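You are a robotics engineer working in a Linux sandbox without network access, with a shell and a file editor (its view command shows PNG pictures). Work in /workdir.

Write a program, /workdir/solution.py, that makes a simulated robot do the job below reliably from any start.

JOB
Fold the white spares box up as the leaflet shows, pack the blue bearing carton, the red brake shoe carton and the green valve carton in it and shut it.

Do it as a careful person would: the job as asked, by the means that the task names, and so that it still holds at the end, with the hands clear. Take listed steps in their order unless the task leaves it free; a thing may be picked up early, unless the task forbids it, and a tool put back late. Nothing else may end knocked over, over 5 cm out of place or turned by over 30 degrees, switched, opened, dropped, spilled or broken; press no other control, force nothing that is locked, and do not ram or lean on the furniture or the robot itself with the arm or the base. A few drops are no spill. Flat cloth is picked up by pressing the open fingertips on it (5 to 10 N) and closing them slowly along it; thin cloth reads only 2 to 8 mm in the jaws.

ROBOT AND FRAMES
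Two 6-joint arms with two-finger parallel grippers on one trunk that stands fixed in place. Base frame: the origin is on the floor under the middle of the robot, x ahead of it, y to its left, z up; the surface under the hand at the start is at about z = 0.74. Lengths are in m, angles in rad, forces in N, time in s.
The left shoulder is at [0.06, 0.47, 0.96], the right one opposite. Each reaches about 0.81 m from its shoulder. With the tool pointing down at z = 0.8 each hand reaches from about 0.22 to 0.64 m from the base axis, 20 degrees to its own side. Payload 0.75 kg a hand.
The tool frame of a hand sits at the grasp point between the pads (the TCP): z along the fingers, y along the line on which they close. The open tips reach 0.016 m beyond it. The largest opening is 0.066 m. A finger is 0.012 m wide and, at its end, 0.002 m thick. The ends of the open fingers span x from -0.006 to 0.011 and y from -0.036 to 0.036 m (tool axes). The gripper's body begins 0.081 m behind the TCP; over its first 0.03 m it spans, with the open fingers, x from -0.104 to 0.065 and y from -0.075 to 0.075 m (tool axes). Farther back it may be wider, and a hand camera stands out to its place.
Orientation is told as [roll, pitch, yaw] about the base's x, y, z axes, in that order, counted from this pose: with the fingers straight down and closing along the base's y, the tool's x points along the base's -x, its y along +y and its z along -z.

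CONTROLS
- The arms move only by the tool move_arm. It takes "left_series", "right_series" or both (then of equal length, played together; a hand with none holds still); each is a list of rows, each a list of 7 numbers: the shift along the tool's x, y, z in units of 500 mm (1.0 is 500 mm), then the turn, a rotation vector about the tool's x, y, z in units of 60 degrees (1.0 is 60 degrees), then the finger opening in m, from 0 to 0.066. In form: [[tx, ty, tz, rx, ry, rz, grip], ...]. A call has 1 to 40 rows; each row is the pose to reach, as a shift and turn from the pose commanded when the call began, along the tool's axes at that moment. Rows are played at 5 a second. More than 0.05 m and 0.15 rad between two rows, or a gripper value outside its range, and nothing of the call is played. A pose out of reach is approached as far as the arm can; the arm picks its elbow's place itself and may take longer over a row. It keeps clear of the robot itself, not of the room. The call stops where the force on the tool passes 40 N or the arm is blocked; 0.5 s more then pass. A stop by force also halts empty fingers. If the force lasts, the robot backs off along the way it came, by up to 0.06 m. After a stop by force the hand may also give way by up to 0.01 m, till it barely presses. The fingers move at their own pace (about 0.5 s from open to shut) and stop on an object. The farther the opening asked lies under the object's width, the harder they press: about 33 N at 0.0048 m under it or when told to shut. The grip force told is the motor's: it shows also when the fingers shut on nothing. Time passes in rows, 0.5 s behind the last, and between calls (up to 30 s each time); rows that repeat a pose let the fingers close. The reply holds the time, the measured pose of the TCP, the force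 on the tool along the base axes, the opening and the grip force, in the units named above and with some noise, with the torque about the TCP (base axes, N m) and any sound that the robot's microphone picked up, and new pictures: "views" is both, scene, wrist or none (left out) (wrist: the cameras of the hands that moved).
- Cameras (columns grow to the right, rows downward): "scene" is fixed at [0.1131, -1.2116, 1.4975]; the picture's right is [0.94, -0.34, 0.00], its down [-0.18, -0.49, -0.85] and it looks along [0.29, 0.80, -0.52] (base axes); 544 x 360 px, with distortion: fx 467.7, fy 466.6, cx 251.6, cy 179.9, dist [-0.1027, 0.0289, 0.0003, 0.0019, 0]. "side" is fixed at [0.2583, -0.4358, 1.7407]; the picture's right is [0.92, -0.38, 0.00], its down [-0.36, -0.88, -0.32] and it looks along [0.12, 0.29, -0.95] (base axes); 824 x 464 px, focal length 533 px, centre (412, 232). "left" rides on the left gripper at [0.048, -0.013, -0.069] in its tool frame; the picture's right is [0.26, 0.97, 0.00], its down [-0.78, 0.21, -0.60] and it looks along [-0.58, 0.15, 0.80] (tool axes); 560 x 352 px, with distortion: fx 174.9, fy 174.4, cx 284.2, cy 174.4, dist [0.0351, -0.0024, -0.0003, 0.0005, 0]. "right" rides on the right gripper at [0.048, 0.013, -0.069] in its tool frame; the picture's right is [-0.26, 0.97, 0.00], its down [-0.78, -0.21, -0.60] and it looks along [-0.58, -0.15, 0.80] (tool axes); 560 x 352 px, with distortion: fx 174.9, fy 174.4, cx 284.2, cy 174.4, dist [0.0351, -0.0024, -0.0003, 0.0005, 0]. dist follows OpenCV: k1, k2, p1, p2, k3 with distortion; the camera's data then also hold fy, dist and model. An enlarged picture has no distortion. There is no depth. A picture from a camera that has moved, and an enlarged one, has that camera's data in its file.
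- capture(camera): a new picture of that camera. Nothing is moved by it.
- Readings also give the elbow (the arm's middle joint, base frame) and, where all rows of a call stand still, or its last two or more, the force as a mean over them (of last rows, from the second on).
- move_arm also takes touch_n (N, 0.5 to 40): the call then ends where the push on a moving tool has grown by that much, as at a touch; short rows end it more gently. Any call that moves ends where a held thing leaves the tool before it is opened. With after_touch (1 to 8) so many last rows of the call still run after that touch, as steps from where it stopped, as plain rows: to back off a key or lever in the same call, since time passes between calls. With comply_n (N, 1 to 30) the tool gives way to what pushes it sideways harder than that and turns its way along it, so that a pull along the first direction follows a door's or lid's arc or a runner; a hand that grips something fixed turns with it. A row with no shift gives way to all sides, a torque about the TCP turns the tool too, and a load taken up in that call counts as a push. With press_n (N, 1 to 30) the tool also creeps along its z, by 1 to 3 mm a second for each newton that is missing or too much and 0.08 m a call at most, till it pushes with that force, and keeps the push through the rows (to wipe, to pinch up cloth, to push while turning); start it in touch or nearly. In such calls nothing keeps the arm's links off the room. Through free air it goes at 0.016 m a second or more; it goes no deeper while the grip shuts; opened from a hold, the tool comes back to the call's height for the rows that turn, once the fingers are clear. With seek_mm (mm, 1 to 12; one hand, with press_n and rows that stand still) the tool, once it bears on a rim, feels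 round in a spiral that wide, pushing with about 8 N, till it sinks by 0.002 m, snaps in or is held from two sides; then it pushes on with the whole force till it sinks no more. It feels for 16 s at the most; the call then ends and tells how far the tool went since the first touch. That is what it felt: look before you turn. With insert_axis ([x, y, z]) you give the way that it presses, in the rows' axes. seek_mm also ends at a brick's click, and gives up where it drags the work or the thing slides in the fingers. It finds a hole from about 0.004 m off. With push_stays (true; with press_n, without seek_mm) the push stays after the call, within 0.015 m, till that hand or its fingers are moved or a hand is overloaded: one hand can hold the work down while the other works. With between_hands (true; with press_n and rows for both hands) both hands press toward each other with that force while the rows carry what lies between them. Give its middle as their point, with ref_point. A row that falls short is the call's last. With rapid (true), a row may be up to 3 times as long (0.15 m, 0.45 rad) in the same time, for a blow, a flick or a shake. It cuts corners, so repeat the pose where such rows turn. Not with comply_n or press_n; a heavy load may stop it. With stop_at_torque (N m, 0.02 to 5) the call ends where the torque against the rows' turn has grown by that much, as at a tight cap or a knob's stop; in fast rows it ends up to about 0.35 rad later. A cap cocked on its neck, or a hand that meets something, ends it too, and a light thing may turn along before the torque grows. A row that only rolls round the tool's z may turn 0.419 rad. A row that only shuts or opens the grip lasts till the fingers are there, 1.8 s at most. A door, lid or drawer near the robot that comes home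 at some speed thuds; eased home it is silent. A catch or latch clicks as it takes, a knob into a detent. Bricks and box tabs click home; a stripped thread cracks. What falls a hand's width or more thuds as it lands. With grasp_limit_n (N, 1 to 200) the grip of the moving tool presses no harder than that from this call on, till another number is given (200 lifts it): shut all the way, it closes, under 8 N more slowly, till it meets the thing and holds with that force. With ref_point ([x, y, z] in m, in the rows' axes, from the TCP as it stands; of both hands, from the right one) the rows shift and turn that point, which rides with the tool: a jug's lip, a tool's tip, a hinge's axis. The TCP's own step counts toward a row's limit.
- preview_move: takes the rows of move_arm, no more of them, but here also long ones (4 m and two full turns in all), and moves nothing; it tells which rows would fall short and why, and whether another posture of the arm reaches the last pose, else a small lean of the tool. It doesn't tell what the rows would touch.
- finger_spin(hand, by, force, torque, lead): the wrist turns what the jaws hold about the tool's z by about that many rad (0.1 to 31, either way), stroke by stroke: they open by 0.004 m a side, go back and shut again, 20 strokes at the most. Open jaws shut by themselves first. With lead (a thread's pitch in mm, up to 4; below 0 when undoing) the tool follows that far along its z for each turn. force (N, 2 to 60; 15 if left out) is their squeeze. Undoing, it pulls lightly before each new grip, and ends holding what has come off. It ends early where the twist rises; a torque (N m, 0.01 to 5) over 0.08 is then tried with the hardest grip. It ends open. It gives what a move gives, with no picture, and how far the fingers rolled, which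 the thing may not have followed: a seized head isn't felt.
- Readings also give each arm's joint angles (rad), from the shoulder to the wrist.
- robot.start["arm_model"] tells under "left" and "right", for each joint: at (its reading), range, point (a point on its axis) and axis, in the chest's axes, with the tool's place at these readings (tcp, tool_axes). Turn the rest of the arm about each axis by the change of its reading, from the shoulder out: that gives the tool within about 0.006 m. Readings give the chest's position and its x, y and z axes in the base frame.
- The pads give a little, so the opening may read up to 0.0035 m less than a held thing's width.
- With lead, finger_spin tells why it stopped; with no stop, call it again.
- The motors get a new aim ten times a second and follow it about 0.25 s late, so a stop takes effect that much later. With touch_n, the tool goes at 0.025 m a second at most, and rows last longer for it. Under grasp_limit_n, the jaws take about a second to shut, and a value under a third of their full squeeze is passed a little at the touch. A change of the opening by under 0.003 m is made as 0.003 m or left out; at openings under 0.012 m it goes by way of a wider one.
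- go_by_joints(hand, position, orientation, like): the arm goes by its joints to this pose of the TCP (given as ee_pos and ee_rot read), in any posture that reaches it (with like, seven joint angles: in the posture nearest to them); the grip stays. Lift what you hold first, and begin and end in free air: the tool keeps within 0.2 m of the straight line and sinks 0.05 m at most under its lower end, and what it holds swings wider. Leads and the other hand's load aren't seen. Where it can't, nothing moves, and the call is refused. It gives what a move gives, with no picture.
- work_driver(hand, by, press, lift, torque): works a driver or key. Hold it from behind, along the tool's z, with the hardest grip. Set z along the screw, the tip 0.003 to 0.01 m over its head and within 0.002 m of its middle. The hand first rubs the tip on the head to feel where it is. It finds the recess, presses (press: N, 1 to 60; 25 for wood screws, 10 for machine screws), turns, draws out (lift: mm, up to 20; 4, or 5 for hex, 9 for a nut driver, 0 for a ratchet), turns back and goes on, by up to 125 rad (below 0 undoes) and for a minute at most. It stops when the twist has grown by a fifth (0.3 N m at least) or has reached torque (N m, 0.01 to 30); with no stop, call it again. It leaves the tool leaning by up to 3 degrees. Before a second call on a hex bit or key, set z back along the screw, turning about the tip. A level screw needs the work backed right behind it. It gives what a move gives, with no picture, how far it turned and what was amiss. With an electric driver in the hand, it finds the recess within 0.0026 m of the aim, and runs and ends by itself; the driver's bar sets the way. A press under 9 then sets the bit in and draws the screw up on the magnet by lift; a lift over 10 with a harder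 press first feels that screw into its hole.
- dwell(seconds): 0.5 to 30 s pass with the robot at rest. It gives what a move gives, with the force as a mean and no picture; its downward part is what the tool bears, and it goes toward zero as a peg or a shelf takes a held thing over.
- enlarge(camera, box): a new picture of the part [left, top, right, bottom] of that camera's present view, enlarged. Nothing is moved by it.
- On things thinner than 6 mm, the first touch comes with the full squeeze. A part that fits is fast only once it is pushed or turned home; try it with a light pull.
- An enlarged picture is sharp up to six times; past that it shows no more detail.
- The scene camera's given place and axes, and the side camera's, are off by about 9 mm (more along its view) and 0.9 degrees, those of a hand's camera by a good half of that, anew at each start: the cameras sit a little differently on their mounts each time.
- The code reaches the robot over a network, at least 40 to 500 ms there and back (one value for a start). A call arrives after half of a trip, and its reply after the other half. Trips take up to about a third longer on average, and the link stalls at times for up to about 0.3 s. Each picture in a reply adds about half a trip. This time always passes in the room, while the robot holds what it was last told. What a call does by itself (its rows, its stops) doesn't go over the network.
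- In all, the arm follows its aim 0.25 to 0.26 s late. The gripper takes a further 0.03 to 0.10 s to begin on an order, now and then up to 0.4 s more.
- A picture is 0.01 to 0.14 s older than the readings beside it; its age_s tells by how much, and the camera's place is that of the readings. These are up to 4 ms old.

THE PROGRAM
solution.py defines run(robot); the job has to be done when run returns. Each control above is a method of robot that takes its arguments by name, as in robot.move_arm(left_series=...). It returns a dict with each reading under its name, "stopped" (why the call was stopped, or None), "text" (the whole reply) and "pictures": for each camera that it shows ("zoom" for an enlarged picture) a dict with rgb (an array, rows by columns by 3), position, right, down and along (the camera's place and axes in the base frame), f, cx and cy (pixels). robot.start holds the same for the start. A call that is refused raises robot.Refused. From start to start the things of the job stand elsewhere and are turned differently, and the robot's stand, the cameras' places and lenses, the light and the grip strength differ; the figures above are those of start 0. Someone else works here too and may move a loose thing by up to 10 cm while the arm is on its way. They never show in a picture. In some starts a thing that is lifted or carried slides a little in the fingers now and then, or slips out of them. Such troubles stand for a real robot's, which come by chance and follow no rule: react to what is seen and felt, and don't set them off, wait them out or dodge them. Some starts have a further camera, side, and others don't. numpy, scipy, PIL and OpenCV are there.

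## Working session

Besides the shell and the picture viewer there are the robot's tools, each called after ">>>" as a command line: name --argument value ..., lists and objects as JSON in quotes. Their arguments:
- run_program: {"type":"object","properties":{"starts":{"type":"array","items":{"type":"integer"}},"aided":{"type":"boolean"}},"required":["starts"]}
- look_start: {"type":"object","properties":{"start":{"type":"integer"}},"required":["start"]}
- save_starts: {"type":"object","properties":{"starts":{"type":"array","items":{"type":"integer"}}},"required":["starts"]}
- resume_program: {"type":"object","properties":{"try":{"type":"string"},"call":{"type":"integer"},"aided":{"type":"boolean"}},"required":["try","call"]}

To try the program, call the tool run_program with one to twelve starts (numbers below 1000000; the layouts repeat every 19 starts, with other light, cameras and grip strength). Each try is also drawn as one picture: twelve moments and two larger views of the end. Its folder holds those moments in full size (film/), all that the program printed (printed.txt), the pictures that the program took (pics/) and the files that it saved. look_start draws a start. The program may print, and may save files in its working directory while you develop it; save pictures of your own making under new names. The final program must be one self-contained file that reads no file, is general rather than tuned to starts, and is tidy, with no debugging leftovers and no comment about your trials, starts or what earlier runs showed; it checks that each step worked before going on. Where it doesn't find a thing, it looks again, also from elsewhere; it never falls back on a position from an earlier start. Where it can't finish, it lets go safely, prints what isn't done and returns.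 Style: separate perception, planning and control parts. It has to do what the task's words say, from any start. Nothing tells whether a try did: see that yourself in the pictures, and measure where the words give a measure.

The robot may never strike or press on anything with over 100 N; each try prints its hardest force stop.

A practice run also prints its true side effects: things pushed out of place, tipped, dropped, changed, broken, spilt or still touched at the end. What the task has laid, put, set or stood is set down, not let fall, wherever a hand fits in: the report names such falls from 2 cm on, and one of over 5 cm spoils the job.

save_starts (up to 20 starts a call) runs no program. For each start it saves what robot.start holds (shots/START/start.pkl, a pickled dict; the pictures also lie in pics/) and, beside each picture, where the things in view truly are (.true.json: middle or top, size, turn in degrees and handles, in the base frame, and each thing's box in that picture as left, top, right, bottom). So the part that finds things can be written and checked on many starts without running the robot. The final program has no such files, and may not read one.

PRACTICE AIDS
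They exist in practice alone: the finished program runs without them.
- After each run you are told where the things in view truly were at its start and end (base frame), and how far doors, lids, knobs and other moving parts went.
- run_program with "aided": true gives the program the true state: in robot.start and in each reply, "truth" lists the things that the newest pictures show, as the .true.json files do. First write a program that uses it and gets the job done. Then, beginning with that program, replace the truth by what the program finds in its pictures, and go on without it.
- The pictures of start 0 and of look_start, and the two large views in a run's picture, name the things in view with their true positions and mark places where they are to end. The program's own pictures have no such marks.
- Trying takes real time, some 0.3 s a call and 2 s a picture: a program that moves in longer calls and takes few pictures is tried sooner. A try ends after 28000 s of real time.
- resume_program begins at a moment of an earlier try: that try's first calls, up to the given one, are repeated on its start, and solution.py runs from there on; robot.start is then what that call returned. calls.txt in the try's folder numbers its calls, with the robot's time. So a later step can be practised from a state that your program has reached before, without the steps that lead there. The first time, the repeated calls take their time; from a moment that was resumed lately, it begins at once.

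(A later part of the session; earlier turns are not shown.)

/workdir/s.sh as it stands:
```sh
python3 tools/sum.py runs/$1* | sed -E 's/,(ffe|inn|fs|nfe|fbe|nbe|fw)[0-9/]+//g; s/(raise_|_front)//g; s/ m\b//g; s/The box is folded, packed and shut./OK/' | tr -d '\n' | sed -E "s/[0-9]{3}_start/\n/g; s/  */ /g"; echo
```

```bash
cd /workdir; ls; wc -l src/*; sh s.sh 079 | tail -60
```

```text
__pycache__
b.sh
exp
o.sh
old
out.txt
pics
runs
s.sh
shots
solution.py
src
start0
tools
v
z.sh
   162 src/a_geom.py
    92 src/b_model.py
    58 src/base0.py
   417 src/c_percept.py
     3 src/cal_s0.py
   191 src/d_control.py
   112 src/dev.py
    82 src/dev0.py
    54 src/dev1.py
    78 src/e_a_plan.py
   179 src/e_survey.py
   482 src/f_skills.py
   144 src/g_job.py
     3 src/res.py
    30 src/x.py
  2087 total

401 | sides@55: ns2 slack@91+ ns20 ns86 fs19 fs27 fs87 | ffe90 ffe89 ffe89 fbe91 nbe90 nbe90 nfe90 nfe90 nfe90 nfe90 front@222: inn15 inn26 inn26 inn80 fro24 fro38 fro49 | G B R lock@314: click,click@343 fro90 lid@351: nw20 nw20 nw20 nw20 nw87 fw12 fw12 fw25 fw88 fw88 fw88 fla20 fla88 fla88 fla88 bac38 pack@482: in() G G in(g) B B in(gb) R R in(gb) R R in(gbr) shut@557: bac38 bac51,lid54,fla86/61 fla62 bac88,lid95 bac89,lid94 in() OK
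403 | sides@55: LOST@64 LOST@64 ns18 ns28 ns86 fs10 fs21 fs87 | ffe89 ffe88 ffe88 fbe91 nbe90 nbe90 nfe89 nfe89 nfe89 nfe89 front@228: inn15 inn24 inn80 fro24 fro38 fro48 | G B R lock@320: click,click@349 fro90 lid@357: nw11 nw11 nw11 nw11 nw28 nw86 fw16 fw13 fw22 fw26 fw87 fw87 fw87 fla19 fla88 fla87 fla88 bac39 pack@510: in() G G in() G G in(g) B B in(gb) R R in(gbr) shut@585: bac38 bac52,lid52,fla86/61 fla61 bac89,lid95 bac89,lid94 in() OK
405 | sides@55: LOST@65 LOST@65 LOST@74 LOST@74 ns5 ns21 ns21 ns82 fs2 fs5 fs22 fs86 | ffe92 ffe89 ffe89 fbe91 nbe91 nbe90 nfe89 nfe89 nfe90 nfe90 front@251: inn15 inn23 inn80 fro23 fro39 fro50 | G B R lock@343: click,click@370 fro90,ns80/89 lid@378: ns80/90 ns78/90,nw21 ns78/90,nw87 ns78/90 ns78/90 FORCE@430 ns78/89 ns78/89 ns79/89 ns78/89 ns78/89 ns78/89 fla18,ns78/89 fla17,ns78/89 fla18,ns78/89 fla27,ns77/89 fla27,ns77/89 fla28,ns76/89 ns78/91 fla86,ns79/91 fla87,ns79/91 fla88,ns79/91 ns79/91 bac39,ns80/91 pack@549: in() G G in() G G in(g) B B in(gb) R R in(gbr) shut@624: bac39,ns81/91 FORCE@641 LOST@651 LOST@651 bac44,lid22,ns80/90,nw88/80 LOST@659 LOST@659 LOST@659 LOST@659 LOST@661 LOST@661 LOST@661 LOST@661 ns81/89,nw87/80 FORCE@676 LOST@686 LOST@686 bac44,lid23,ns80/89,nw87/78 ns81/89,nw87/78 FORCE@707 LOST@717 LOST@717 bac44,lid22,ns81/89,nw87/78 ns81/89,nw87/78 FORCE@738 LOST@748 LOST@748 bac43,lid24,ns81/89,nw86/77 Stopped, as the card does not stay as it should: back, lid. Not done: 
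406 | sides@55: LOST@64 LOST@64 LOST@73 LOST@73 ns1 ns19 ns87 fs12 fs27 fs88 | ffe89 ffe89 ffe89 fbe90 nbe90 nbe90 nfe90 nfe89 front@225: inn15 inn24 inn24 inn81 fro24 fro38 inn82 fro48 | G B R lock@325: inn82/77 click,click@353 FORCE@356 fro91 lid@366: [the box seems to have moved] inn94 inn94 inn94,nw21 inn94,nw21 inn94,nw21 inn94,nw21 inn94,nw87 inn94 inn94 inn94 inn94 inn94 inn94 inn94 inn94,fla1 inn94,fla23 inn94,fla88 inn94,fla88 inn94,fla88 inn94 inn94,bac38 pack@520: in() G G in(g) B B in(g) B B in(gb) R R in(gbr) shut@595: inn94,bac38 bac89,lid97 bac88,lid94 in() OK
407 | sides@55: ns19 ns86 fs18 fs26 fs86 | ffe90 ffe89 ffe89 fbe91 nbe90 nbe89 nfe90 nfe90 nfe90 nfe90 front@197: inn17 inn21 inn80 fro24 fro39 fro50 | G B R lock@290: slack@307 click,click@321 fro90 lid@329: nw21 nw21 nw21 nw21 nw87 fw8 fw9 fw25 fw23 fw88 fw88 fw88 fla18 slack@430 fla29 fla29 fla29 fla86 fla86 fla87 bac39 pack@489: in() G G in() G G in(g) B B [the blue carton is not in the jaws] in(g) B B in(gb) R R in(gb) R R in(gbr) shut@602: bac39 bac52,lid53,fla86/55 fla56 bac88,lid94 bac88,lid94 in() OK
413 | sides@55: ns6 ns23 ns86 fs6 fs11 fs28 fs87 | ffe89 ffe89 ffe89 fbe91 nbe90 nbe90 nfe89 nfe89 nfe89 nfe89 front@238: inn15 inn23 inn79 fro24 fro40 fro49 | G B R lock@330: click,click@358 fro90 lid@366: nw9 nw9 nw9 nw9 nw26 nw87 fw10 fw10 fw21 fw18 fw22 fw28 fw88 fw88 fw87 fla19 fla30 fla85 fla85 fla86 bac39 pack@553: in() G G in() G G in(g) B B in(gb) R R in(gbr) shut@628: bac39 bac90,lid95 bac90,lid94 in() OK
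416 | sides@55: ns17 ns27 ns85 fs7 fs20 fs87 | ffe89 ffe89 ffe89 fbe91 nbe90 nbe90 nfe90 nfe89 nfe89 nfe89 front@219: inn15 inn21 inn80 fro24 fro38 fro48 | G?@305 G?@306 G?@307 G?@310 G?@311 G G G B R lock@333: click,click@361 fro91 lid@369: nw7 nw7 nw7 nw7 nw24 nw86 fw10 fw11 fw25 fw88 fw88 fw88 fla18 fla28 fla28 fla84 fla84 fla84 bac35 pack@532: in() G G in(g) B B in(gb) R R in(gbr) shut@594: bac35 bac89,lid96 bac90,lid94 in() OK
```

```bash
cd /workdir; cat src/g_job.py
```

```text
# ======================================================================================
# The job
# ======================================================================================


class Job:
    """The steps of the leaflet, each repeated until the pictures show that it has worked."""

    def __init__(self, rig):
        self.rig, self.box, self.place = rig, None, SIDE_PLACE

    def degrees(self, name):
        return self.box.angles[name] / DEG

    def attempt(self, action):
        try:
            action()
        except Trouble as trouble:
            print(f"Starting this step afresh: {trouble}")
            self.rig.let_go()
            return False
        return True

    def keep_in_place(self, slack):
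        for _ in range(6):
            gap = pose_gap(self.place, self.box.pose)
            if max(np.linalg.norm(gap[:3]), 0.15 * abs(gap[5])) < slack:
                return
            self.attempt(lambda: move_box(self.box, self.place))
            self.box.survey()
            slack += 2 * MM

    def repeat(self, action, done, results, tries, slack=0.018):
        """Do the action until it is done. `results` holds the sets of crease angles that it may end with."""
        for _ in range(tries):
            if not done():
                self.keep_in_place(slack)
                self.attempt(action)
                self.box.survey(results)
        if not done():
            raise Trouble("the card does not stay as it should: " + ", ".join(results[0]))

    def stand_up(self, name, aside, hold, least):
        ears = [ear for ear, panel in PANELS.items() if panel.parent == name]
        results = [result for splay in ((0, -5, -10) if ears else (0,))
                   for result in outcomes({name: range(0, 99, 2)} | dict.fromkeys(ears, [splay]))]
        levels = itertools.cycle(Folder.LEVELS)
        self.repeat(lambda: Folder(self.box, name, aside, next(levels)).work(hold),
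                    lambda: self.degrees(name) > least, results, 16)

    def find_box(self):
        self.box = Box(self.rig, calibrate(self.rig))

    def raise_sides(self):
        self.keep_in_place(8 * MM)
        for name in ("near side", "far side"):
            self.stand_up(name, -0.03, 15, 82)

    def turn_ears_in(self):
        self.place = EAR_PLACE
        for name in ("far front ear", "far back ear", "near back ear", "near front ear"):
            self.repeat(lambda: fold_ear(self.box, name), lambda: self.degrees(name) > 82,
                        outcomes({name: range(-12, 105, 2)}), 5, 0.012)

    def raise_front(self):
        self.stand_up("inner", 0.0, SETTING_TIME, 68)
        self.repeat(lambda: Roller(self.box).work(), lambda: self.degrees("front") > 43,
                    outcomes({"front": range(70)}), 7)

    def make_room(self):
        packer = Packer(self.box)
        for colour in CARTONS:
            for _ in range(3):
                carton = packer.finder.find(colour)
                if carton is None or not crowds(carton.spot, PACKING_PLACE):
                    break
                self.attempt(lambda: packer.shift(colour, carton, PACKING_PLACE))
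        self.place = PACKING_PLACE

    def lock_front(self):
        sprung = outcomes({"front": range(30, 72), "top": (0, 16, 32), "inner": [80]})
        locked = outcomes({"front": [90], "top": [86], "inner": [94]})
        self.repeat(lambda: Locker(self.box).work(), lambda: self.degrees("front") > 83, locked + sprung, 5, 5 * MM)

    def raise_lid(self):
        self.place = LID_PLACE
        for name, aside in (("near wing", 0.0), ("far wing", 0.0), ("flap", -0.02)):
            self.stand_up(name, aside, 8, 80)
        self.place = PACKING_PLACE
        self.repeat(lambda: Closer(self.box).raise_lid(), lambda: self.degrees("back") > 27,
                    outcomes({"back": range(60)}), 4, 8 * MM)

    def pack(self):
        packer, stowed, retaken = Packer(self.box), set(), []
        for turn in range(24):
            self.keep_in_place(0.012)
            inside, beside = packer.finder.look_into(self.box.pose)
            stowed = (stowed | set(inside)) - set(beside)
            strays = [colour for colour, carton in inside.items()
                      if not packer.berthed(colour, carton) and retaken.count(colour) < 3]
            missing = [colour for colour in CARTONS if colour not in stowed]
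            if strays:
                retaken.append(strays[-1])
                stowed.remove(strays[-1])
                self.attempt(lambda: packer.pack(strays[-1], inside[strays[-1]], fallen=True))
            elif not missing:
                return
            elif self.attempt(lambda: packer.fetch(missing[turn // 4 % len(missing)], beside)) and not beside:
                continue
            self.box.survey()
        raise Trouble("a carton does not get into the box")

    def shut(self):
        def lid_down():
            return slope("lid", self.box.angles) > 165 * DEG and self.degrees("back") > 80

        results = outcomes({"back": range(29, 90, 3), "lid": range(2, 97, 2)})
        self.box.survey(outcomes({"back": range(15, 60)}))
        for _ in range(3):
            self.repeat(lambda: Closer(self.box).tuck_in(), lid_down, results, 4)
            self.attempt(Closer(self.box).press_lid)
            self.box.survey(results)
            in_view, _ = Finder(self.rig).look_into(self.box.pose)
            if slope("lid", self.box.angles) > 177 * DEG and not in_view:
                return
        raise Trouble("the lid does not stay shut")


def run(robot):
    job = Job(Rig(robot))
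    steps = [("finding the box", job.find_box), ("raising the side walls", job.raise_sides),
             ("turning the ears in", job.turn_ears_in), ("raising the front wall", job.raise_front),
             ("making room for the box", job.make_room), ("locking the front wall", job.lock_front),
             ("folding the lid up", job.raise_lid), ("packing the cartons", job.pack), ("shutting the box", job.shut)]
    for number, (_, step) in enumerate(steps):
        try:
            step()
        except Trouble as trouble:
            job.rig.let_go()
            print(f"Stopped, as {trouble}. Not done: {', '.join(name for name, _ in steps[number:])}.")
            return
    print("The box is folded, packed and shut.")
```

```bash
cd /workdir; cat src/f_skills.py
```

```text
# ======================================================================================
# Skills
# ======================================================================================

SETTING_TIME = 4.0
CLEAR = 0.10


class Crease:
    """Moves of one hand in the plane across a crease. Points in it are (outward, up) from the crease."""

    def __init__(self, box, name, aside=0.0, hand="right"):
        self.box, self.rig, self.arm = box, box.rig, box.rig.arms[hand]
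        self.name, self.aside, self.length = name, aside, PANELS[name].length

    @property
    def frame(self):
        return self.box.pose @ PANELS[self.name].frame(self.aside)

    @property
    def angle(self):
        return self.box.angles[self.name]

    def way(self, inner, tilt, span, grip=None, push=(0, 0)):
        """Waypoint with the inner fingertip at this point and the outer one `span` from it."""
        closing, frame = np.array([np.cos(tilt), 0, np.sin(tilt)]), self.frame
        middle, axes = apply(frame, np.array([inner[0], 0, inner[1]]) + closing * span / 2), frame[:3, :3]
        tip = pose(middle, self.arm.grasp_axes(axes @ cross(EY, closing), axes @ closing))
        return Way(tip, span if grip is None else grip, axes @ [push[0], 0, push[1]])

    def go(self, ways, **options):
        self.rig.move(**{self.arm.name: ways}, **options)

    def arrive(self, ways):
        """Come over the work through free air and see that the box is still there."""
        self.rig.travel(**{self.arm.name: ways})
        self.box.confirm(self.arm.name)


class Folder(Crease):
    """Raises a panel that lies flat on the table.

    One fingertip pins the card just inside the crease while the other bites the panel's edge, and the hand
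    tips over. Once the edge stays high enough the panel is taken between the pads and bent past upright.
    """

    PIN_N = (22, 14)
    BITE_N = 12
    # Tilts that put one fingertip on the card and the other on the table, tried in turn.
    LEVELS = (-3.1 * DEG, -2.3 * DEG, -3.9 * DEG)
    TIPPED = 44 * DEG
    STEEPEST = 56 * DEG
    RAISED = 19 * DEG
    TAKEN = 80 * DEG
    ROOT = 15 * MM
    AWAY = (-0.01, 0.04)

    def __init__(self, box, name, aside=0.0, level=LEVELS[1]):
        super().__init__(box, name, aside)
        self.level = level
        self.inset = min(8 * MM, (OPEN - self.length) / 2)
        self.wide = self.length + 2 * self.inset

    def clasp(self, angle, grip, root):
        """Waypoint with the pads on both faces of the panel, which stands at this angle."""
        return self.way(root * ray(angle), angle - 90 * DEG, 0, grip)

    def hover(self, height):
        return self.way((-self.inset, height), self.level, self.wide)

    def pin(self, tilt):
        """Where the inner fingertip holds the card down at this tilt of the hand."""
        return np.array([0, CARD / 2 + 2 * MM * np.sin(tilt)]) - self.inset * ray(tilt if self.inset < 0 else 0)

    def work(self, hold=SETTING_TIME):
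        if self.angle < self.RAISED:
            self.arrive([self.hover(CLEAR), self.hover(0.05)])
            self.bite()
            if not self.box.lies_flat(self.arm.name, self.name):
                self.pry_off()
        else:
            self.bend(self.take(), hold)

    def bite(self, least=0.0, hold=0.0):
        """Bite the panel's edge, tip the hand over and let go. The jaws close to `least` at the most."""
        def pinning(tilt, span, grip):
            return self.way(self.pin(tilt), tilt, span, grip, (0, -np.interp(tilt, (0, self.TIPPED), self.PIN_N)))

        span, level = self.inset + self.length * np.cos(self.angle), (self.pin(0), self.level)
        push = 0, -self.PIN_N[0]
        self.go([self.hover(0.02), self.hover(3 * MM), self.way(*level, self.wide, push=push)], step=0.008)
        self.go([self.way(*level, span, max(least, span - 10 * MM), push)] * 3, grasp_limit_n=self.BITE_N)
        tipped, span = min(self.TIPPED, self.STEEPEST - self.angle), self.arm.opening
        self.go([pinning(tilt, span - max(self.inset, 0) * (1 - np.cos(tilt)), max(least, span - 12 * MM))
                 for tilt in np.linspace(0, tipped, 8)])
        if hold:
            self.rig.wait(hold)
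        pin, spans = self.pin(tipped), np.linspace(self.arm.opening, OPEN, 4)
        self.go([self.way(pin + [0, 3 * MM], tipped, spans[0], spans[0] + 4 * MM)] +
                [self.way(pin + [0, 5 * MM], tipped, span) for span in spans[1:]], grasp_limit_n=200)
        self.go([self.way(pin + self.AWAY, tipped, OPEN), self.hover(CLEAR)])

    def pry_off(self):
        """Lay down the box, which has caught on the inner fingertip, and lever it free."""
        pin, push = self.pin(self.TIPPED), (0, -8)
        self.go([self.way(pin + self.AWAY, self.TIPPED, OPEN)])
        self.go([self.way(pin, tilt, OPEN, push=push) for tilt in np.linspace(self.TIPPED, 0, 4)] +
                [self.way(pin, 0, 0.04, push=push)], step=0.008)
        self.go([self.way(pin + self.AWAY, 0, OPEN), self.hover(CLEAR)], step=0.008)

    def take(self):
        """Close the jaws so that the edge stays put on the outer pad while the inner fingertip levers the panel up.

        Gives how far from the crease the fingertips end.
        """
        taken = max(self.angle, self.TAKEN)
        depth = min(self.length * np.sin(self.angle) - MM, self.length - self.ROOT)
        along, closing = ray(taken), ray(taken - 90 * DEG)

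        def way(span, grip, above=0.0):
            edge = self.length * ray(taken - np.arctan2(span, depth))
            return self.way(edge + (above - depth) * along - span * closing, taken - 90 * DEG, span, grip)

        span = depth * np.tan(taken - self.angle)
        wide = max(span + 14 * MM, 0.03)
        self.arrive([way(span, OPEN, CLEAR), way(span, OPEN, depth + 0.03)])
        self.go([way(span, wide, above) for above in (depth + 5 * MM, depth + 5 * MM, 0)], step=0.01)
        spans = np.linspace(span, 0, max(2, 1 + int(span / (4 * MM))))
        self.go([way(span, span + CARD)] + [way(less, less) for less in spans[1:]] + [way(0, 0)])
        self.go([way(0, 0)] * 2, grasp_limit_n=199)
        if self.arm.squeeze < 15:
            self.go([way(0, self.arm.opening + 3 * MM), way(0, 0), way(0, 0)])
        return self.length - depth

    def bend(self, root, hold):
        """Bend the panel as far as the gripper's body lets it, wait for the crease to set, and ease it back."""
        def sweep(first, last):
            count = int(abs(last - first) / (6 * DEG)) + 2
            return [self.clasp(angle, 0, root) for angle in np.linspace(first, last, count)]

        furthest = np.pi - np.arctan2(0.082, root + 0.097)
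        self.go(sweep(max(self.angle, self.TAKEN), furthest))
        self.rig.wait(hold)
        rest = rest_angle(furthest)
        self.go(sweep(furthest, rest) + [self.clasp(rest, 0.04, root)] * 2 + [self.clasp(rest, 0.04, CLEAR)])

    def carry(self, goal):
        """Take the box by this standing wall and slide it to the goal."""
        up = min(self.angle, 87 * DEG)
        self.arrive([self.clasp(up, OPEN, root) for root in (CLEAR, 0.08)])
        self.go([self.clasp(up, grip, self.ROOT) for grip in (0.04, 0, 0)], step=0.015)
        self.box.shape = Shape(goal, self.box.angles)
        self.go([self.clasp(up, grip, self.ROOT) for grip in (0, 0, 0, 0.04, 0.04)] + [self.clasp(up, 0.04, CLEAR)],
                step=0.02)


class Roller(Folder):
    """Raises the front wall, at whose rim the inner wall already stands up."""

    PIN_N = (17, 17)
    STEEPEST = 90 * DEG
    AWAY = (-0.045, 0.06)

    def __init__(self, box):
        super().__init__(box, "front")
        self.length += PANELS["top"].length + CARD / 2
        self.wide = OPEN

    def work(self, hold=SETTING_TIME):
        overhang = PANELS["inner"].length * max(np.cos(slope("inner", self.box.angles)), 0)
        rim = self.length * np.cos(self.angle) + overhang
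        self.inset = min(4 * MM, OPEN - rim)
        self.arrive([self.way((rim + 8 * MM - OPEN, height), self.level, OPEN) for height in (0.12, CLEAR)])
        self.go([self.way((rim + 8 * MM - OPEN, 0.03), self.level, OPEN)])
        self.bite(43 * MM, hold)


class Locker(Crease):
    """Stands the front wall up and rolls the inner wall over the ears, straddling both like a clothes peg."""

    # Height of the outer fingertip (mm), tilt (degrees), span (mm), inward and downward push (N).
    PEG = np.array([(46, -30, 66, 4.7, 0), (46, -30, 50, 4, 0), (44, -3, 43, 2, 4), (26, -2, 33, 1.5, 10),
                    (19, -1, 20, 1.5, 9), (18, 0, 9.6, 1.5, 4)])
    TILT = -30 * DEG
    SQUEEZE_N = 12
    SEAT_N = 33
    # Downward push (N) of the left hand, whose inner pad drags the inner wall along, and of the right one on the rim.
    PUSHES = ((6, 16), (12, 24), (16, 28), (21, 30), (26, 31), (31, 33), (34, 37), (34, 41))

    def __init__(self, box):
        super().__init__(box, "front", 0.04, "left")
        self.stiffness = np.clip(1 - box.angles["top"] / (40 * DEG), 0, 1)

    def peg(self, height, tilt, span, inward=0.0, downward=0.0):
        inner = np.array([CARD / 2, height * MM]) - span * MM * ray(tilt * DEG)
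        return self.way(inner, tilt * DEG, span * MM, push=(-inward, -downward * self.stiffness))

    def clamp(self, downward):
        return Way(self.peg(*self.PEG[-1]).tip, 0, -EZ * downward)

    def shove(self, angle, slack=0.0):
        """Waypoint with the outer fingertip just under the rim and the other beyond the inner wall."""
        outer = 0.046 * ray(angle) + (CARD / 2 + slack) * ray(angle - 90 * DEG)
        push = 7 * (angle - self.angle) * ray(angle + 90 * DEG)
        return self.way(outer - OPEN * ray(self.TILT), self.TILT, OPEN, push=push)

    def work(self):
        def pin(height, push=0.0):
            return Way(self.box.pose @ pose([0.04, -0.115, height], tool_axes([0, 0.35, -1], -EX)), 0.06, -EZ * push)

        def press(y, height, push=0.0):
            return Way(self.box.pose @ pose([-0.075, y, height], tool_axes([0.28, 0, -1], -EX)), 0, -EZ * push)

        rig, clicks = self.rig, self.rig.clicks
        rig.travel(right=[pin(CLEAR), pin(0.03)])
        rig.move(right=[pin(CARD), pin(CARD, 22)], step=0.008)
        self.arrive([self.way((0.01, height), self.TILT, OPEN) for height in (0.15, 0.12)])
        self.go([self.shove(self.angle, 0.01)], step=0.015)
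        self.go([self.shove(angle) for angle in np.linspace(self.angle, 90 * DEG, 7)])
        for first, last in zip(self.PEG, self.PEG[1:]):
            self.go([self.peg(*shape) for shape in np.linspace(first, last, 6)[1:]], step=0.008)
        self.go([self.clamp(2)] * 3)
        rig.wait(2)
        rig.travel(right=[pin(CARD), pin(CLEAR), press(-0.08, 0.09), press(0.079, 0.08), press(0.079, 0.075)])
        self.go([self.clamp(2)] * 2, grasp_limit_n=self.SQUEEZE_N)
        rim = (inverse(self.box.pose) @ self.arm.tip)[1, 3] + 2 * MM
        rig.move(right=[press(rim, 0.07), press(rim, 0.06)], step=0.008)
        with contextlib.suppress(Trouble):
            for left, right in self.PUSHES:
                rig.move([self.clamp(left)] * 2, [press(rim, RIM, right)] * 2)
                if rig.clicks >= clicks + 2:
                    break
        self.go([self.clamp(0)] + [Way(self.clamp(0).tip, 0.02)] * 2)
        _, y, height = apply(inverse(self.box.pose), rig.arms["right"].tip[:3, 3])
        with contextlib.suppress(Trouble):
            if height > RIM - 8 * MM:
                rig.move(right=[press(rim, RIM, self.SEAT_N)] * 6)
        rig.move(right=[press(y, 0.06), press(y, 0.075), press(-0.1, CLEAR)])
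        self.go([self.peg(*shape[:3]) for shape in self.PEG[-2::-1]] + [self.way((-0.03, 0.13), self.TILT, OPEN)],
                step=0.008, grasp_limit_n=200)


def fold_ear(box, name):
    """While the left hand pins the blank, take an ear between the pads from above and turn it about its crease."""
    rig, ear = box.rig, PANELS[name]
    side, first, lean = PANELS[ear.parent], round(box.angles[name] / DEG), box.angles[ear.parent]

    def way(angle, grip, height=30 * MM, lean=87 * DEG):
        tip = side.crease + side.outward * height + ear.outward * (abs(ear.crease[1]) + 46 * MM)
        axes = tool_axes(-side.outward, -EZ * ear.outward[1])
        return Way(box.pose @ folded(name, {ear.parent: lean, name: angle * DEG}) @ pose(tip, axes), grip)

    def pin(height, push=0.0):
        x, swing = (0.062, -20 * DEG) if name.startswith("near") else (-0.03, 0.0)
        return stand(rig.arms["left"], apply(box.pose, [x, 0.168, height]), 36 * DEG, push, 0.055, swing)

    rig.travel(left=[pin(CLEAR), pin(0.03)],
               right=[way(80, OPEN, 0.12), way(first, OPEN, CLEAR), way(first, OPEN, 0.08)])
    box.confirm("right")
    rig.move([pin(CARD), pin(0, 15)], [way(first, 0.04, 0.06, lean)], step=0.008)
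    rig.move(right=[way(first, grip, lean=lean) for grip in (0.04, 0, 0)] +
             [way(angle, 0) for angle in [*range(first, 154, 7), 154]], step=0.015)
    rig.wait(SETTING_TIME)
    rig.move(right=[way(angle, 0) for angle in range(154, 89, -8)] + [way(90, grip) for grip in (0, 0.03, 0.03)] +
             [way(90, 0.03, CLEAR)])
    rig.move([pin(0), pin(0.03), pin(CLEAR)])


def drag(rig, strokes, force, grip=0.0):
    """Slide a thing over the table under the fingertips. Each hand's stroke is a list of points with their leans."""
    paths = [{}, {}, {}]
    for hand, stroke in strokes.items():
        (first, first_lean), *_, (last, last_lean) = stroke
        arm, pull = rig.arms[hand], 0.3 * force * (last - first) / max(np.linalg.norm(last - first), 5 * MM)
        ways = [stand(arm, point - 2.5 * MM * EZ, lean, force, grip) for point, lean in stroke]
        paths[0][hand] = [stand(arm, first, first_lean, 0, grip), ways[0]]
        paths[1][hand] = [Way(way.tip, grip, way.push + pull) for way in ways]
        paths[2][hand] = [stand(arm, last + height * EZ, last_lean, 0, grip) for height in (0, 0.03, 0.08)]
    for path, step in zip(paths, (0.008, 0.02, 0.04)):
        rig.move(**path, step=step)


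def slide_blank(box, goal):
    """Drag the flat blank to the goal, with both hands if both reach it."""
    rig, spots = box.rig, {"right": ((0, -0.110, CARD), 10 * DEG), "left": ((0, 0.166, CARD), 35 * DEG)}
    if not rig.arms["left"].reaches(stand(rig.arms["left"], apply(box.pose, spots["left"][0]), 35 * DEG).tip):
        spots = {"right": ((0, -0.06, CARD), 20 * DEG)}
    rig.travel(**{hand: [stand(rig.arms[hand], apply(box.pose, spot) + height * EZ, lean) for height in (0.12, 0.04)]
                  for hand, (spot, lean) in spots.items()})
    box.confirm("right")
    drag(rig, {hand: [(apply(place, spot), lean) for place in (box.pose, goal)]
               for hand, (spot, lean) in spots.items()}, 6)
    box.shape = Shape(goal, box.angles)


def move_box(box, goal):
    """Bring the box to the goal, by a side wall if one stands."""
    walls = [Folder(box, name, -0.01) for name in ("far side", "near side") if box.angles[name] > 70 * DEG]
    for wall in walls:
        tip = wall.clasp(wall.angle, 0, CLEAR).tip
        if wall.arm.reaches(tip) and wall.arm.reaches(goal @ inverse(box.pose) @ tip):
            return wall.carry(goal)
    return slide_blank(box, goal)


class Closer(Crease):
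    """Swings the back wall and the lid over with the right hand, while the left holds the rim or tucks the flap."""

    SLANT = -65 * DEG

    def __init__(self, box):
        super().__init__(box, "back")
        self.helper = Crease(box, "front", 0.0, "left")

    def on_rim(self, away=0.0, push=(0, 0)):
        """Waypoint with one left fingertip on top of the front rim and the other against the front wall."""
        return self.helper.way((-4.5 * MM + away / 2, RIM - CARD / 2 + away), -40 * DEG, 8 * MM, push=push)

    def hold_rim(self):
        self.helper.arrive([self.on_rim(0.07), self.on_rim(0.03)])
        self.helper.go([self.on_rim(4 * MM), self.on_rim(), self.on_rim(0, (-1, -16))], step=0.008)

    def raise_lid(self):
        """Take the lid by a wing, stand it upright until the back crease has set, and ease it back."""
        def way(angle, grip, away=0.0):
            along = np.array([0, np.sin(36 * DEG), -np.cos(36 * DEG)])
            tip = pose([PANELS["near wing"].crease[0], -0.187, 0.012] - along * away, tool_axes(along, -EX))
            return Way(self.box.pose @ folded("lid", {"back": angle * DEG}) @ tip, grip)

        first, self.helper.aside = round(self.angle / DEG), 0.03
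        self.hold_rim()
        self.arrive([way(first, OPEN, 0.13), way(first, OPEN, 0.07)])
        self.go([way(first, 0.03)], step=0.01)
        self.box.expect(back=40)
        self.go([way(first, 0)] * 3 + [way(angle, 0) for angle in [*range(first, 90, 5), 90]])
        self.rig.wait(2 * SETTING_TIME)
        self.go([way(angle, 0) for angle in range(90, 44, -5)] + [way(45, 0.03)] * 3 + [way(45, 0.03, 0.13)])
        self.helper.go([self.on_rim(), self.on_rim(0.06)])

    def astride(self, lid, push):
        """Waypoint with one fingertip on the upright back wall and the other on the lid, at this angle in degrees."""
        lid, tilt = lid * DEG, (lid / 18 - 50) * DEG
        spot = np.array([0, self.length]) + 0.045 * ray(90 * DEG + lid) + CARD / 2 * ray(lid)
        span = (CARD / 2 - spot[0]) / np.cos(tilt) + min(9 * MM, 0.02 * lid)
        return self.way(spot, tilt, min(span, OPEN), push=-push * ray(lid))

    def on_flap(self, lid, flap, push=0.0, away=0.0):
        """Waypoint with the left fingertips on the flap, at these angles in degrees."""
        hinge = np.array([-2 * PANELS["front"].crease[1], self.length]) + PANELS["lid"].length * ray((90 - lid) * DEG)
        spot = hinge + 0.02 * ray((90 - lid - flap) * DEG) + (CARD / 2 + away) * ray((180 - lid - flap) * DEG)
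        return self.helper.way(spot, -50 * DEG, 0, push=(-push, 0))

    def press_lid(self):
        def on_lid(height, push=0.0):
            return self.way((-0.05, height), 0.0, 0, push=(0, -push))

        self.rig.travel(right=[on_lid(0.14), on_lid(0.09)])
        self.go([on_lid(0.065), on_lid(0.052), on_lid(0.05, 14)], step=0.008)
        self.rig.wait(SETTING_TIME)
        self.go([on_lid(0.05), on_lid(0.08)], step=0.005)

    def swing_over(self):
        """Get behind the back wall, stand it up and tip the lid halfway over. Gives the lid's lead over the fingers."""
        first = min(round(self.box.angles["lid"] / (10 * DEG)) * 10, 50)
        self.rig.travel(right=[self.way((0.21, 0.22), -30 * DEG, 0), self.way((0.21, 0.1), self.SLANT, 0)])
        if first <= 10:
            ways = [self.way(point, self.SLANT, 0) for point in ((0.19, 0.07), (0.08, 0.07), (0.04, 0.09))]
        else:
            wall = np.array([CARD / 2, 0.043])
            ways = [self.way((0.1, wall[1]), self.SLANT, 0)]
            ways += [self.way(wall - span * ray(self.SLANT), self.SLANT, span, push=(-2, 0))
                     for span in np.linspace(0, 0.05, 6)]
        self.go(ways + [self.astride(first, 1)], step=0.012)
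        self.box.expect(back=45, lid=max(first, 24))
        self.go([self.astride(lid, 3) for lid in range(first, 51, 5)])
        return first / 8

    def tuck_in(self):
        """Swing the lid over, and guide its flap in behind the front wall."""
        if self.box.angles["lid"] > 30 * DEG:
            self.box.survey(outcomes({"flap": range(10, 96, 2)}))
        flap = min(self.box.angles["flap"] / DEG, 84)
        self.hold_rim()
        lead = self.swing_over()
        bent, push = 104 + 2 * lead, 5 + lead / 3
        aside = [self.helper.way(point, -50 * DEG, 0) for point in ((0.03, 0.065), (0.04, 0.125))]
        self.helper.go([self.on_rim()] + aside, step=0.015)
        self.go([self.astride(lid, 5) for lid in np.linspace(52, 65 - lead, 5)])
        self.helper.go([self.on_flap(67, flap, away=away) for away in (0.035, 0.01)], step=0.015)
        self.helper.go([self.on_flap(67, *stage) for stage in np.linspace((flap, 0), (bent, push), 6)], step=0.005)
        self.rig.move([self.on_flap(lid, bent, push) for lid in np.linspace(70, 80, 5)],
                      [self.astride(lid, 6) for lid in np.linspace(68 - 0.8 * lead, 80.5 - lead / 2, 5)])
        self.helper.go([self.on_flap(80, 98), self.on_flap(78, 80, away=0.04)], step=0.015)
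        self.box.expect(back=89, lid=92, flap=86)
        self.go([self.astride(lid, 8) for lid in (83, 86, 90)] + [self.astride(90, 14)])
        self.rig.wait(2 * SETTING_TIME)
        self.go([self.astride(90, 0), self.way((-0.02, 0.09), -45 * DEG, OPEN),
                 self.way((0.02, 0.24), -20 * DEG, OPEN)])


class Packer:
    """Handles the cartons with the left hand."""

    SQUEEZE_N = 14
    BITE = 0.012

    def __init__(self, box):
        self.box, self.rig, self.arm, self.finder = box, box.rig, box.rig.arms["left"], Finder(box.rig)
        self.set_down = set()

    def berthed(self, colour, carton):
        return colour in self.set_down and at_berth(colour, carton, self.box.pose)

    def fetch(self, colour, beside):
        """Pack a carton or, where the hand cannot take it, slide it to a better spot.

        One that does not lie squarely on the table may be among those that have been seen beside the box.
        """
        carton = self.finder.find(colour)
        if carton is None:
            if colour not in beside:
                raise Trouble(f"the {colour} carton is not to be found")
            self.pack(colour, beside[colour], fallen=True)
        elif crowds(carton.spot, self.box.pose, -0.012) or not in_reach(carton.spot, self.arm):
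            self.shift(colour, carton, self.box.pose)
        else:
            self.pack(colour, carton)

    def sight(self, colour, carton):
        """The carton as it lies now, seen from close by."""
        seen = self.finder.glimpse(colour, carton.spot, 0.06)
        spots = [seen.spot] if seen else patches(self.rig.view("left"), colour)
        if not any(np.linalg.norm((spot - carton.spot)[:2]) < 0.012 for spot in spots):
            raise Trouble(f"the {colour} carton has moved")
        return seen or carton

    def shift(self, colour, carton, place):
        """Slide a carton to where the hand can take it once the box is at this place."""
        point, lean = foothold(carton, self.arm)
        goal = handy_spot(self.finder.room(carton), carton, self.arm, place)
        back = 0.05 * np.sin(lean) ** 2 * self.arm.outward(point)
        self.rig.travel(left=[stand(self.arm, point - back + height * EZ, lean, 0, OPEN) for height in (0.11, 0.07)])
        carton = self.sight(colour, carton)
        points = foothold(carton, self.arm)[0] + np.linspace(0, goal - carton.spot, 4)
        drag(self.rig, {"left": [(point, uprightest(self.arm, point)) for point in points]}, 6, 0.015)

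    def pack(self, colour, carton, fallen=False):
        """Take a carton, which may have fallen into the box or against it, and set it down at its berth."""
        def over(height, grip, slant):
            ahead = carton.pose[:3, 0] * np.sign(carton.pose[:3, 0] @ self.arm.outward(carton.spot))
            axes = self.arm.grasp_axes(ahead * np.sin(slant) - EZ * np.cos(slant), carton.pose[:3, 1])
            return Way(pose(carton.spot + (height + CARD * fallen) * EZ, axes), grip)

        def inside(height, lean):
            axes = self.box.pose[:3, :3]
            along = axes @ [0, -np.sin(lean), -np.cos(lean)]
            return pose(apply(self.box.pose, [*BERTHS[colour], CARD + height]), self.arm.grasp_axes(along, axes[:, 0]))

        rig, width, low = self.rig, carton.size[1], carton.size[2] - self.BITE
        slant = least_lean(self.arm, lambda slant: over(CLEAR, 0, slant).tip) if fallen else 0.0
        lean = least_lean(self.arm, lambda lean: inside(CLEAR, lean))
        self.set_down.discard(colour)
        rig.move(right=[PARKED["right"]])
        rig.travel(left=[over(height, OPEN, slant) for height in (0.13, CLEAR)])
        if not fallen:
            carton = self.sight(colour, carton)
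        rig.move([over(low + 0.03, width + 0.016, slant)])
        rig.move([over(low, width + 0.016, slant)], step=0.008)
        rig.move([over(low, 0, slant)] * 3, grasp_limit_n=self.SQUEEZE_N)
        if abs(self.arm.opening - width) > 6 * MM:
            raise Trouble(f"the {colour} carton is not in the jaws")
        lifted, arrival = over(low + 0.04, 0, slant).tip, inside(low + 0.075, lean)
        gap = pose_gap(arrival, lifted) * [1, 1, 0, 1, 1, 1]
        before = nudged(lifted, gap * max(0, 1 - 0.23 / np.linalg.norm(gap[:2])))
        rig.move([Way(tip, 0) for tip in (lifted, before, pose(0.04 * EZ) @ before, arrival)], step=0.03, carrying=True)
        rig.move([Way(inside(low + 0.015, lean), 0)], step=0.01, carrying=True)
        rig.move([Way(inside(low, lean), 0, -2 * EZ)] * 2, step=0.005, grasp_limit_n=4)
        rig.move([Way(inside(height, lean), width + 6 * MM) for height in (low, low, low + 0.02, 0.11)], step=0.02,
                 grasp_limit_n=200)
        self.set_down.add(colour)
```

```bash
cd /workdir; cat src/b_model.py src/e_survey.py; cat o.sh; ls runs/079_start405 runs/079_start405/film; ls runs/079_start405/pics | wc -l
```

```text
# ======================================================================================
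# The box and the cartons
# ======================================================================================
# Box frame: origin on the table under the middle of the base, y toward the front wall, z up.
# The "near" side is that of negative x. Panels are drawn as they lie in the flat blank, in mm.

CARD = 2.7 * MM
RIM = 56 * MM


class Panel:
    """A stiff panel: its parent, a point on its crease, the way it extends from there, its outline."""

    def __init__(self, parent, crease, outward, outline):
        self.parent = parent
        self.crease = np.array([*np.multiply(crease, MM), CARD / 2])
        self.outward = np.array([*outward, 0.0])
        self.outline = np.array([[x * MM, y * MM, CARD / 2] for x, y in outline])
        if np.sum(cross(self.outline, np.roll(self.outline, -1, 0))[:, 2]) < 0:
            self.outline = self.outline[::-1]
        self.length = np.max((self.outline - self.crease) @ self.outward)

    def frame(self, aside=0.0):
        """Crease frame in the flat blank: x outward, z up, moved along the box's x or y by `aside`."""
        along = cross(EZ, self.outward)
        return pose(self.crease + aside * abs(along), np.column_stack([self.outward, along, EZ]))


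def make_panels():
    def mirrored(half):
        return half + [(-x, y) for x, y in half[::-1]]

    panels = {
        "base": Panel(None, (0, 0), (0, 1), mirrored([(101.5, -81.5), (101.5, 81.5)])),
        "front": Panel("base", (0, 81.5), (0, 1), mirrored([(102.2, 81.5), (102.2, 134.5)])),
        "top": Panel("front", (0, 134.5), (0, 1), mirrored([(98, 134.5), (98, 141.3)])),
        "inner": Panel("top", (0, 141.3), (0, 1), mirrored([(98, 141.3), (95.2, 191)])),
        "back": Panel("base", (0, -81.5), (0, -1), mirrored([(100.7, -134.9), (100.7, -81.5)])),
        "lid": Panel("back", (0, -134.9), (0, -1), mirrored([(97.2, -287.7), (97.2, -134.9)])),
        "flap": Panel("lid", (0, -287.7), (0, -1), mirrored([(80.7, -332.3), (92, -287.7)])),
    }
    side = [(101.5, -78.4), (153.5, -78.4), (153.5, 78.4), (101.5, 78.4)]
    ear = [(104, 78.3), (151.5, 78.3), (151.5, 117.5), (141.7, 137), (104, 137)]
    wing = [(97.2, -140.5), (105.2, -141.8), (113.9, -147.2), (123, -157.7), (132.4, -171.8), (141.6, -189.6),
            (141.6, -262.7), (97.2, -280.3)]
    for name, s in (("near", -1), ("far", 1)):
        panels[name + " side"] = Panel("base", (101.5 * s, 0), (s, 0), [(x * s, y) for x, y in side])
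        for end, e in (("front", 1), ("back", -1)):
            panels[f"{name} {end} ear"] = Panel(name + " side", (128 * s, 78.3 * e), (0, e),
                                                [(x * s, y * e) for x, y in ear])
        panels[name + " wing"] = Panel("lid", (97.2 * s, -226), (s, 0), [(x * s, y) for x, y in wing])
    return panels


PANELS = make_panels()


def lineage(name):
    """A panel and those that it hangs on."""
    return [name] + (lineage(PANELS[name].parent) if PANELS[name].parent else [])


def folded(name, angles):
    """The motion that takes a panel from the flat blank to its place at these crease angles."""
    panel = PANELS[name]
    if panel.parent is None:
        return np.eye(4)
    return folded(panel.parent, angles) @ turn_about(panel.crease, cross(panel.outward, EZ) * angles.get(name, 0.0))


def slope(name, angles):
    """How far a panel has turned in all, where its crease and those it hangs on are parallel."""
    return sum(angles[each] for each in lineage(name))


def rest_angle(bend):
    """Where a crease springs back to from a bend that was held for a while."""
    return 0.63 * (bend - 7.5 * DEG)


CARTONS = {"green": (0.055, 0.040, 0.018), "blue": (0.060, 0.045, 0.018), "red": (0.075, 0.045, 0.018)}


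class Carton:
    """A carton as it rests: the pose of the middle of its underside, and its size along that pose's axes."""

    def __init__(self, x, y, yaw, size):
        self.pose, self.size = pose([x, y, TABLE], rot(EZ * yaw)), np.array(size)
        self.spot = self.pose[:3, 3]
        self.corners = apply(self.pose, np.array(list(itertools.product((-0.5, 0.5), (-0.5, 0.5), (0, 1)))) * size)


# ======================================================================================
# Looking around
# ======================================================================================

FLAT = {name: 0.0 for name in PANELS}


def aloft(point, lean=0.0, sideways=0.0, roll=0.0, arm=None):
    """Waypoint with open fingers that point down, leaning away from the arm's shoulder and across that way."""
    outward = EX if arm is None else arm.outward(point)
    return Way(pose(point, rot(cross(outward, EZ) * lean + outward * sideways) @ rot(EZ * roll) @ DOWN), OPEN)


PARKED = {"left": aloft([0.30, 0.30, TABLE + 0.27]), "right": aloft([0.32, -0.42, TABLE + 0.27])}


def sight_blank(rig, hand, shape, count):
    """Look at the flat blank from many postures of one arm."""
    arm, dice = rig.arms[hand], np.random.default_rng(count)
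    low, high = {"left": ((0.28, -0.10, 0.09), (0.48, 0.10, 0.20)),
                 "right": ((0.29, -0.42, 0.07), (0.52, 0.0, 0.20))}[hand]
    middle = -np.sign(arm.chain.points[0, 1]) * 45 * DEG
    probe, sightings = rig.view(hand), []
    for roll in middle + np.linspace(-80, 80, count) * DEG:
        choices = []
        for _ in range(60):
            way = aloft(dice.uniform(low, high) + TABLE * EZ, *dice.uniform((-25, -30), (35, 30)) * DEG, roll, arm)
            if arm.reaches(way.tip):
                probe.pose = way.tip @ pose(-Chain.TIP) @ arm.chain.mount
                choices.append((len(Edges(shape, probe, EVERY_PANEL).point), way))
                if choices[-1][0] > 130:
                    break
        rig.move(**{hand: [max(choices, key=lambda choice: choice[0])[1]] * 2})
        view = rig.view(hand)
        camera = locate_camera(shape, view) or locate_camera(search_table(shape, [view]), view)
        if camera:
            sightings.append((hand, view, *camera))
    return sightings


def calibrate(rig):
    """Find the blank and learn from it how far the hands truly lie from their readings."""
    chains = {hand: arm.chain for hand, arm in rig.arms.items()}
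    shape = Shape(pose([0.42, -0.1, TABLE]), FLAT)
    for count in (12, 13, 14):
        sightings = []
        for hand, y in (("right", -0.15), ("left", 0.04)):
            above = aloft([0.31, y, TABLE + 0.29])
            rig.move(**{**{other: [PARKED[other]] for other in HANDS}, hand: [above]})
            if hand == "right":
                shape = search_table(shape, [rig.view(hand)])
            sightings += sight_blank(rig, hand, shape, count)
            rig.move(**{hand: [above, PARKED[hand]]})
        views = {hand: [view for name, view, *_ in sightings if name == hand] for hand in HANDS}
        if min(map(len, views.values())) < 7:
            continue
        place, misfits = fit_arms(chains, sightings, shape.pose)
        if np.percentile(misfits, 85) < 5:
            for hand in HANDS:
                fit_tip(chains[hand], views[hand])
            return Shape(place, FLAT)
    raise Trouble("the flat box is not to be found")


class Box:
    """What is known of the box, and the looks that keep it up to date."""

    LOOKOUTS = (((-0.085, -0.05), 0, 10), ((0.0, -0.13), 90, 8), ((-0.11, 0.02), 45, 5), ((0.02, -0.03), 0, 5),
                ((-0.02, -0.22), 60, 5))

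    def __init__(self, rig, shape):
        self.rig, self.shape, self.seen, self.doubted = rig, shape, shape, None

    @property
    def pose(self):
        return self.shape.pose

    @property
    def angles(self):
        return self.shape.angles

    def expect(self, **degrees):
        self.shape = self.shape.bent({name: angle * DEG for name, angle in degrees.items()})

    def survey(self, outcomes=({},)):
        """Look at the box from above: from two places, and from more until it and the worked panels show well."""
        views, found, middle = [], False, np.clip(self.pose[:3, 3], (0.37, -0.25, TABLE), (0.43, -0.08, TABLE))
        height = 0.06 + max(0.09, *(self.shape.bent(angles).height() for angles in outcomes[::-3]))
        for offset, roll, lean in self.LOOKOUTS:
            axes = rot(EZ * roll * DEG) @ rot(-EY * lean * DEG) @ DOWN
            self.rig.move([PARKED["left"]], [Way(pose(middle + [*offset, height], axes), OPEN)] * 2)
            views.append(self.rig.view("right"))
            if len(views) < 2:
                continue
            if not any(self.adopt(guess, views, outcomes) for guess in self.guesses(views)):
                height = max(height, 0.22)
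                continue
            found = True
            if not outcomes[0] or fits(self.shape, views, 0.65, 28, carried_by(outcomes[0])):
                break
        if not found:
            raise Trouble("the box is not to be made out")

    def guesses(self, views):
        shapes = self.shape, self.shape.bent(self.seen.angles)
        yield from shapes
        yield from (search_table(shape, views) for shape in shapes)

    def adopt(self, guess, views, outcomes):
        shape = track(guess, views, outcomes)
        if fits(shape, views):
            self.shape = self.seen = shape
        return self.shape is shape

    def confirm(self, hand):
        """Make sure, from where a hand is, that the box has stayed put.

        Under a lid that stands over it the box is less well known. A survey that has laid a doubt to rest is trusted.
        """
        views, panels, reaches, play = [self.rig.view(hand)], EVERY_PANEL, (5, 3, 2), [0.7 * MM, 0.7 * MM, 0.3 * DEG]
        if self.angles["lid"] > 15 * DEG:
            panels, reaches, play = ~carried_by(["back"]), (16, 12, 8, 5, 3, 2), [2 * MM, 2 * MM, 0.7 * DEG]
        shape = refine(self.shape, views, reaches, play, {}, CAMERA_PLAY, panels)[0]
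        if fits(shape, views, 0.4, 0, panels):
            self.shape, self.doubted = shape, None
        elif self.doubted is None or np.linalg.norm(self.doubted - self.pose[:3, 3]) > 5 * MM:
            self.doubted = self.pose[:3, 3]
            raise Trouble("the box seems to have moved")

    def lies_flat(self, hand, worked):
        """Whether the box shows on the table, from where a hand is that has just worked at a panel."""
        views = [self.rig.view(hand)]
        return fits(track(self.shape, views, outcomes({worked: range(0, 60, 4)})), views, 0.6, 0)


class Finder:
    """Finds cartons: on the table with the left hand's camera, in the box with the right one's."""

    LOOKOUTS = (aloft([0.35, 0.16, TABLE + 0.24]), aloft([0.50, 0.20, TABLE + 0.20], roll=-15 * DEG),
                aloft([0.37, 0.03, TABLE + 0.17], roll=-75 * DEG), aloft([0.28, 0.06, TABLE + 0.18]),
                aloft([0.42, 0.34, TABLE + 0.22]))

    def __init__(self, rig):
        self.rig = rig

    def glimpse(self, colour, near, radius):
        """The carton, if it shows within this radius of a point from where the hand is."""
        view = self.rig.view("left")
        spots = sorted(patches(view, colour), key=lambda spot: np.linalg.norm(spot - near))
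        for spot in [spot for spot in spots if np.linalg.norm(spot - near) < radius][:3]:
            part = view.part(spot + 0.065 * np.array([EX, EY, -EX, -EY]))
            carton = fit_carton(self.rig.view("left", part), colour, spot)
            if carton:
                return carton
        return None

    def find(self, colour):
        for lookout in self.LOOKOUTS:
            self.rig.move([lookout] * 2, [PARKED["right"]])
            carton = self.glimpse(colour, np.array([0.46, 0.08, TABLE]), 0.42)
            if carton:
                return carton
        return None

    def look_into(self, place):
        """What lies in the box and beside it, as the right hand's camera shows it between the fingers."""
        self.rig.move([PARKED["left"]])
        self.rig.move(right=[Way(place @ pose([-0.02, 0.015, 0.23], rot(EX * 8 * DEG) @ DOWN), OPEN)] * 2)
        part = self.rig.view("right").part(GRID[around(place)])
        return contents(self.rig.view("right", part), place)

    def room(self, carton):
        views = []
        for lookout in self.LOOKOUTS[:2]:
            self.rig.move([lookout] * 2)
            views.append(self.rig.view("left"))
        return room_around(views, carton)
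# sh o.sh run first last
awk -v a=$2 -v b=$3 '$1+0>=a && $1+0<=b' /workdir/runs/$1/out.txt | cut -c1-${4:-160}; echo
runs/079_start405:
cal.pkl
calls.txt
cartons.pkl
contents.pkl
film
film.png
log.pkl
looks.pkl
out.txt
pics
printed.txt
sight.pkl
solution.py

runs/079_start405/film:
00_0s.png
01_49s.png
02_86s.png
03_150s.png
04_255s.png
05_358s.png
06_548s.png
07_716s.png
08_887s.png
09_1094s.png
10_1282s.png
11_1581s.png
474
```

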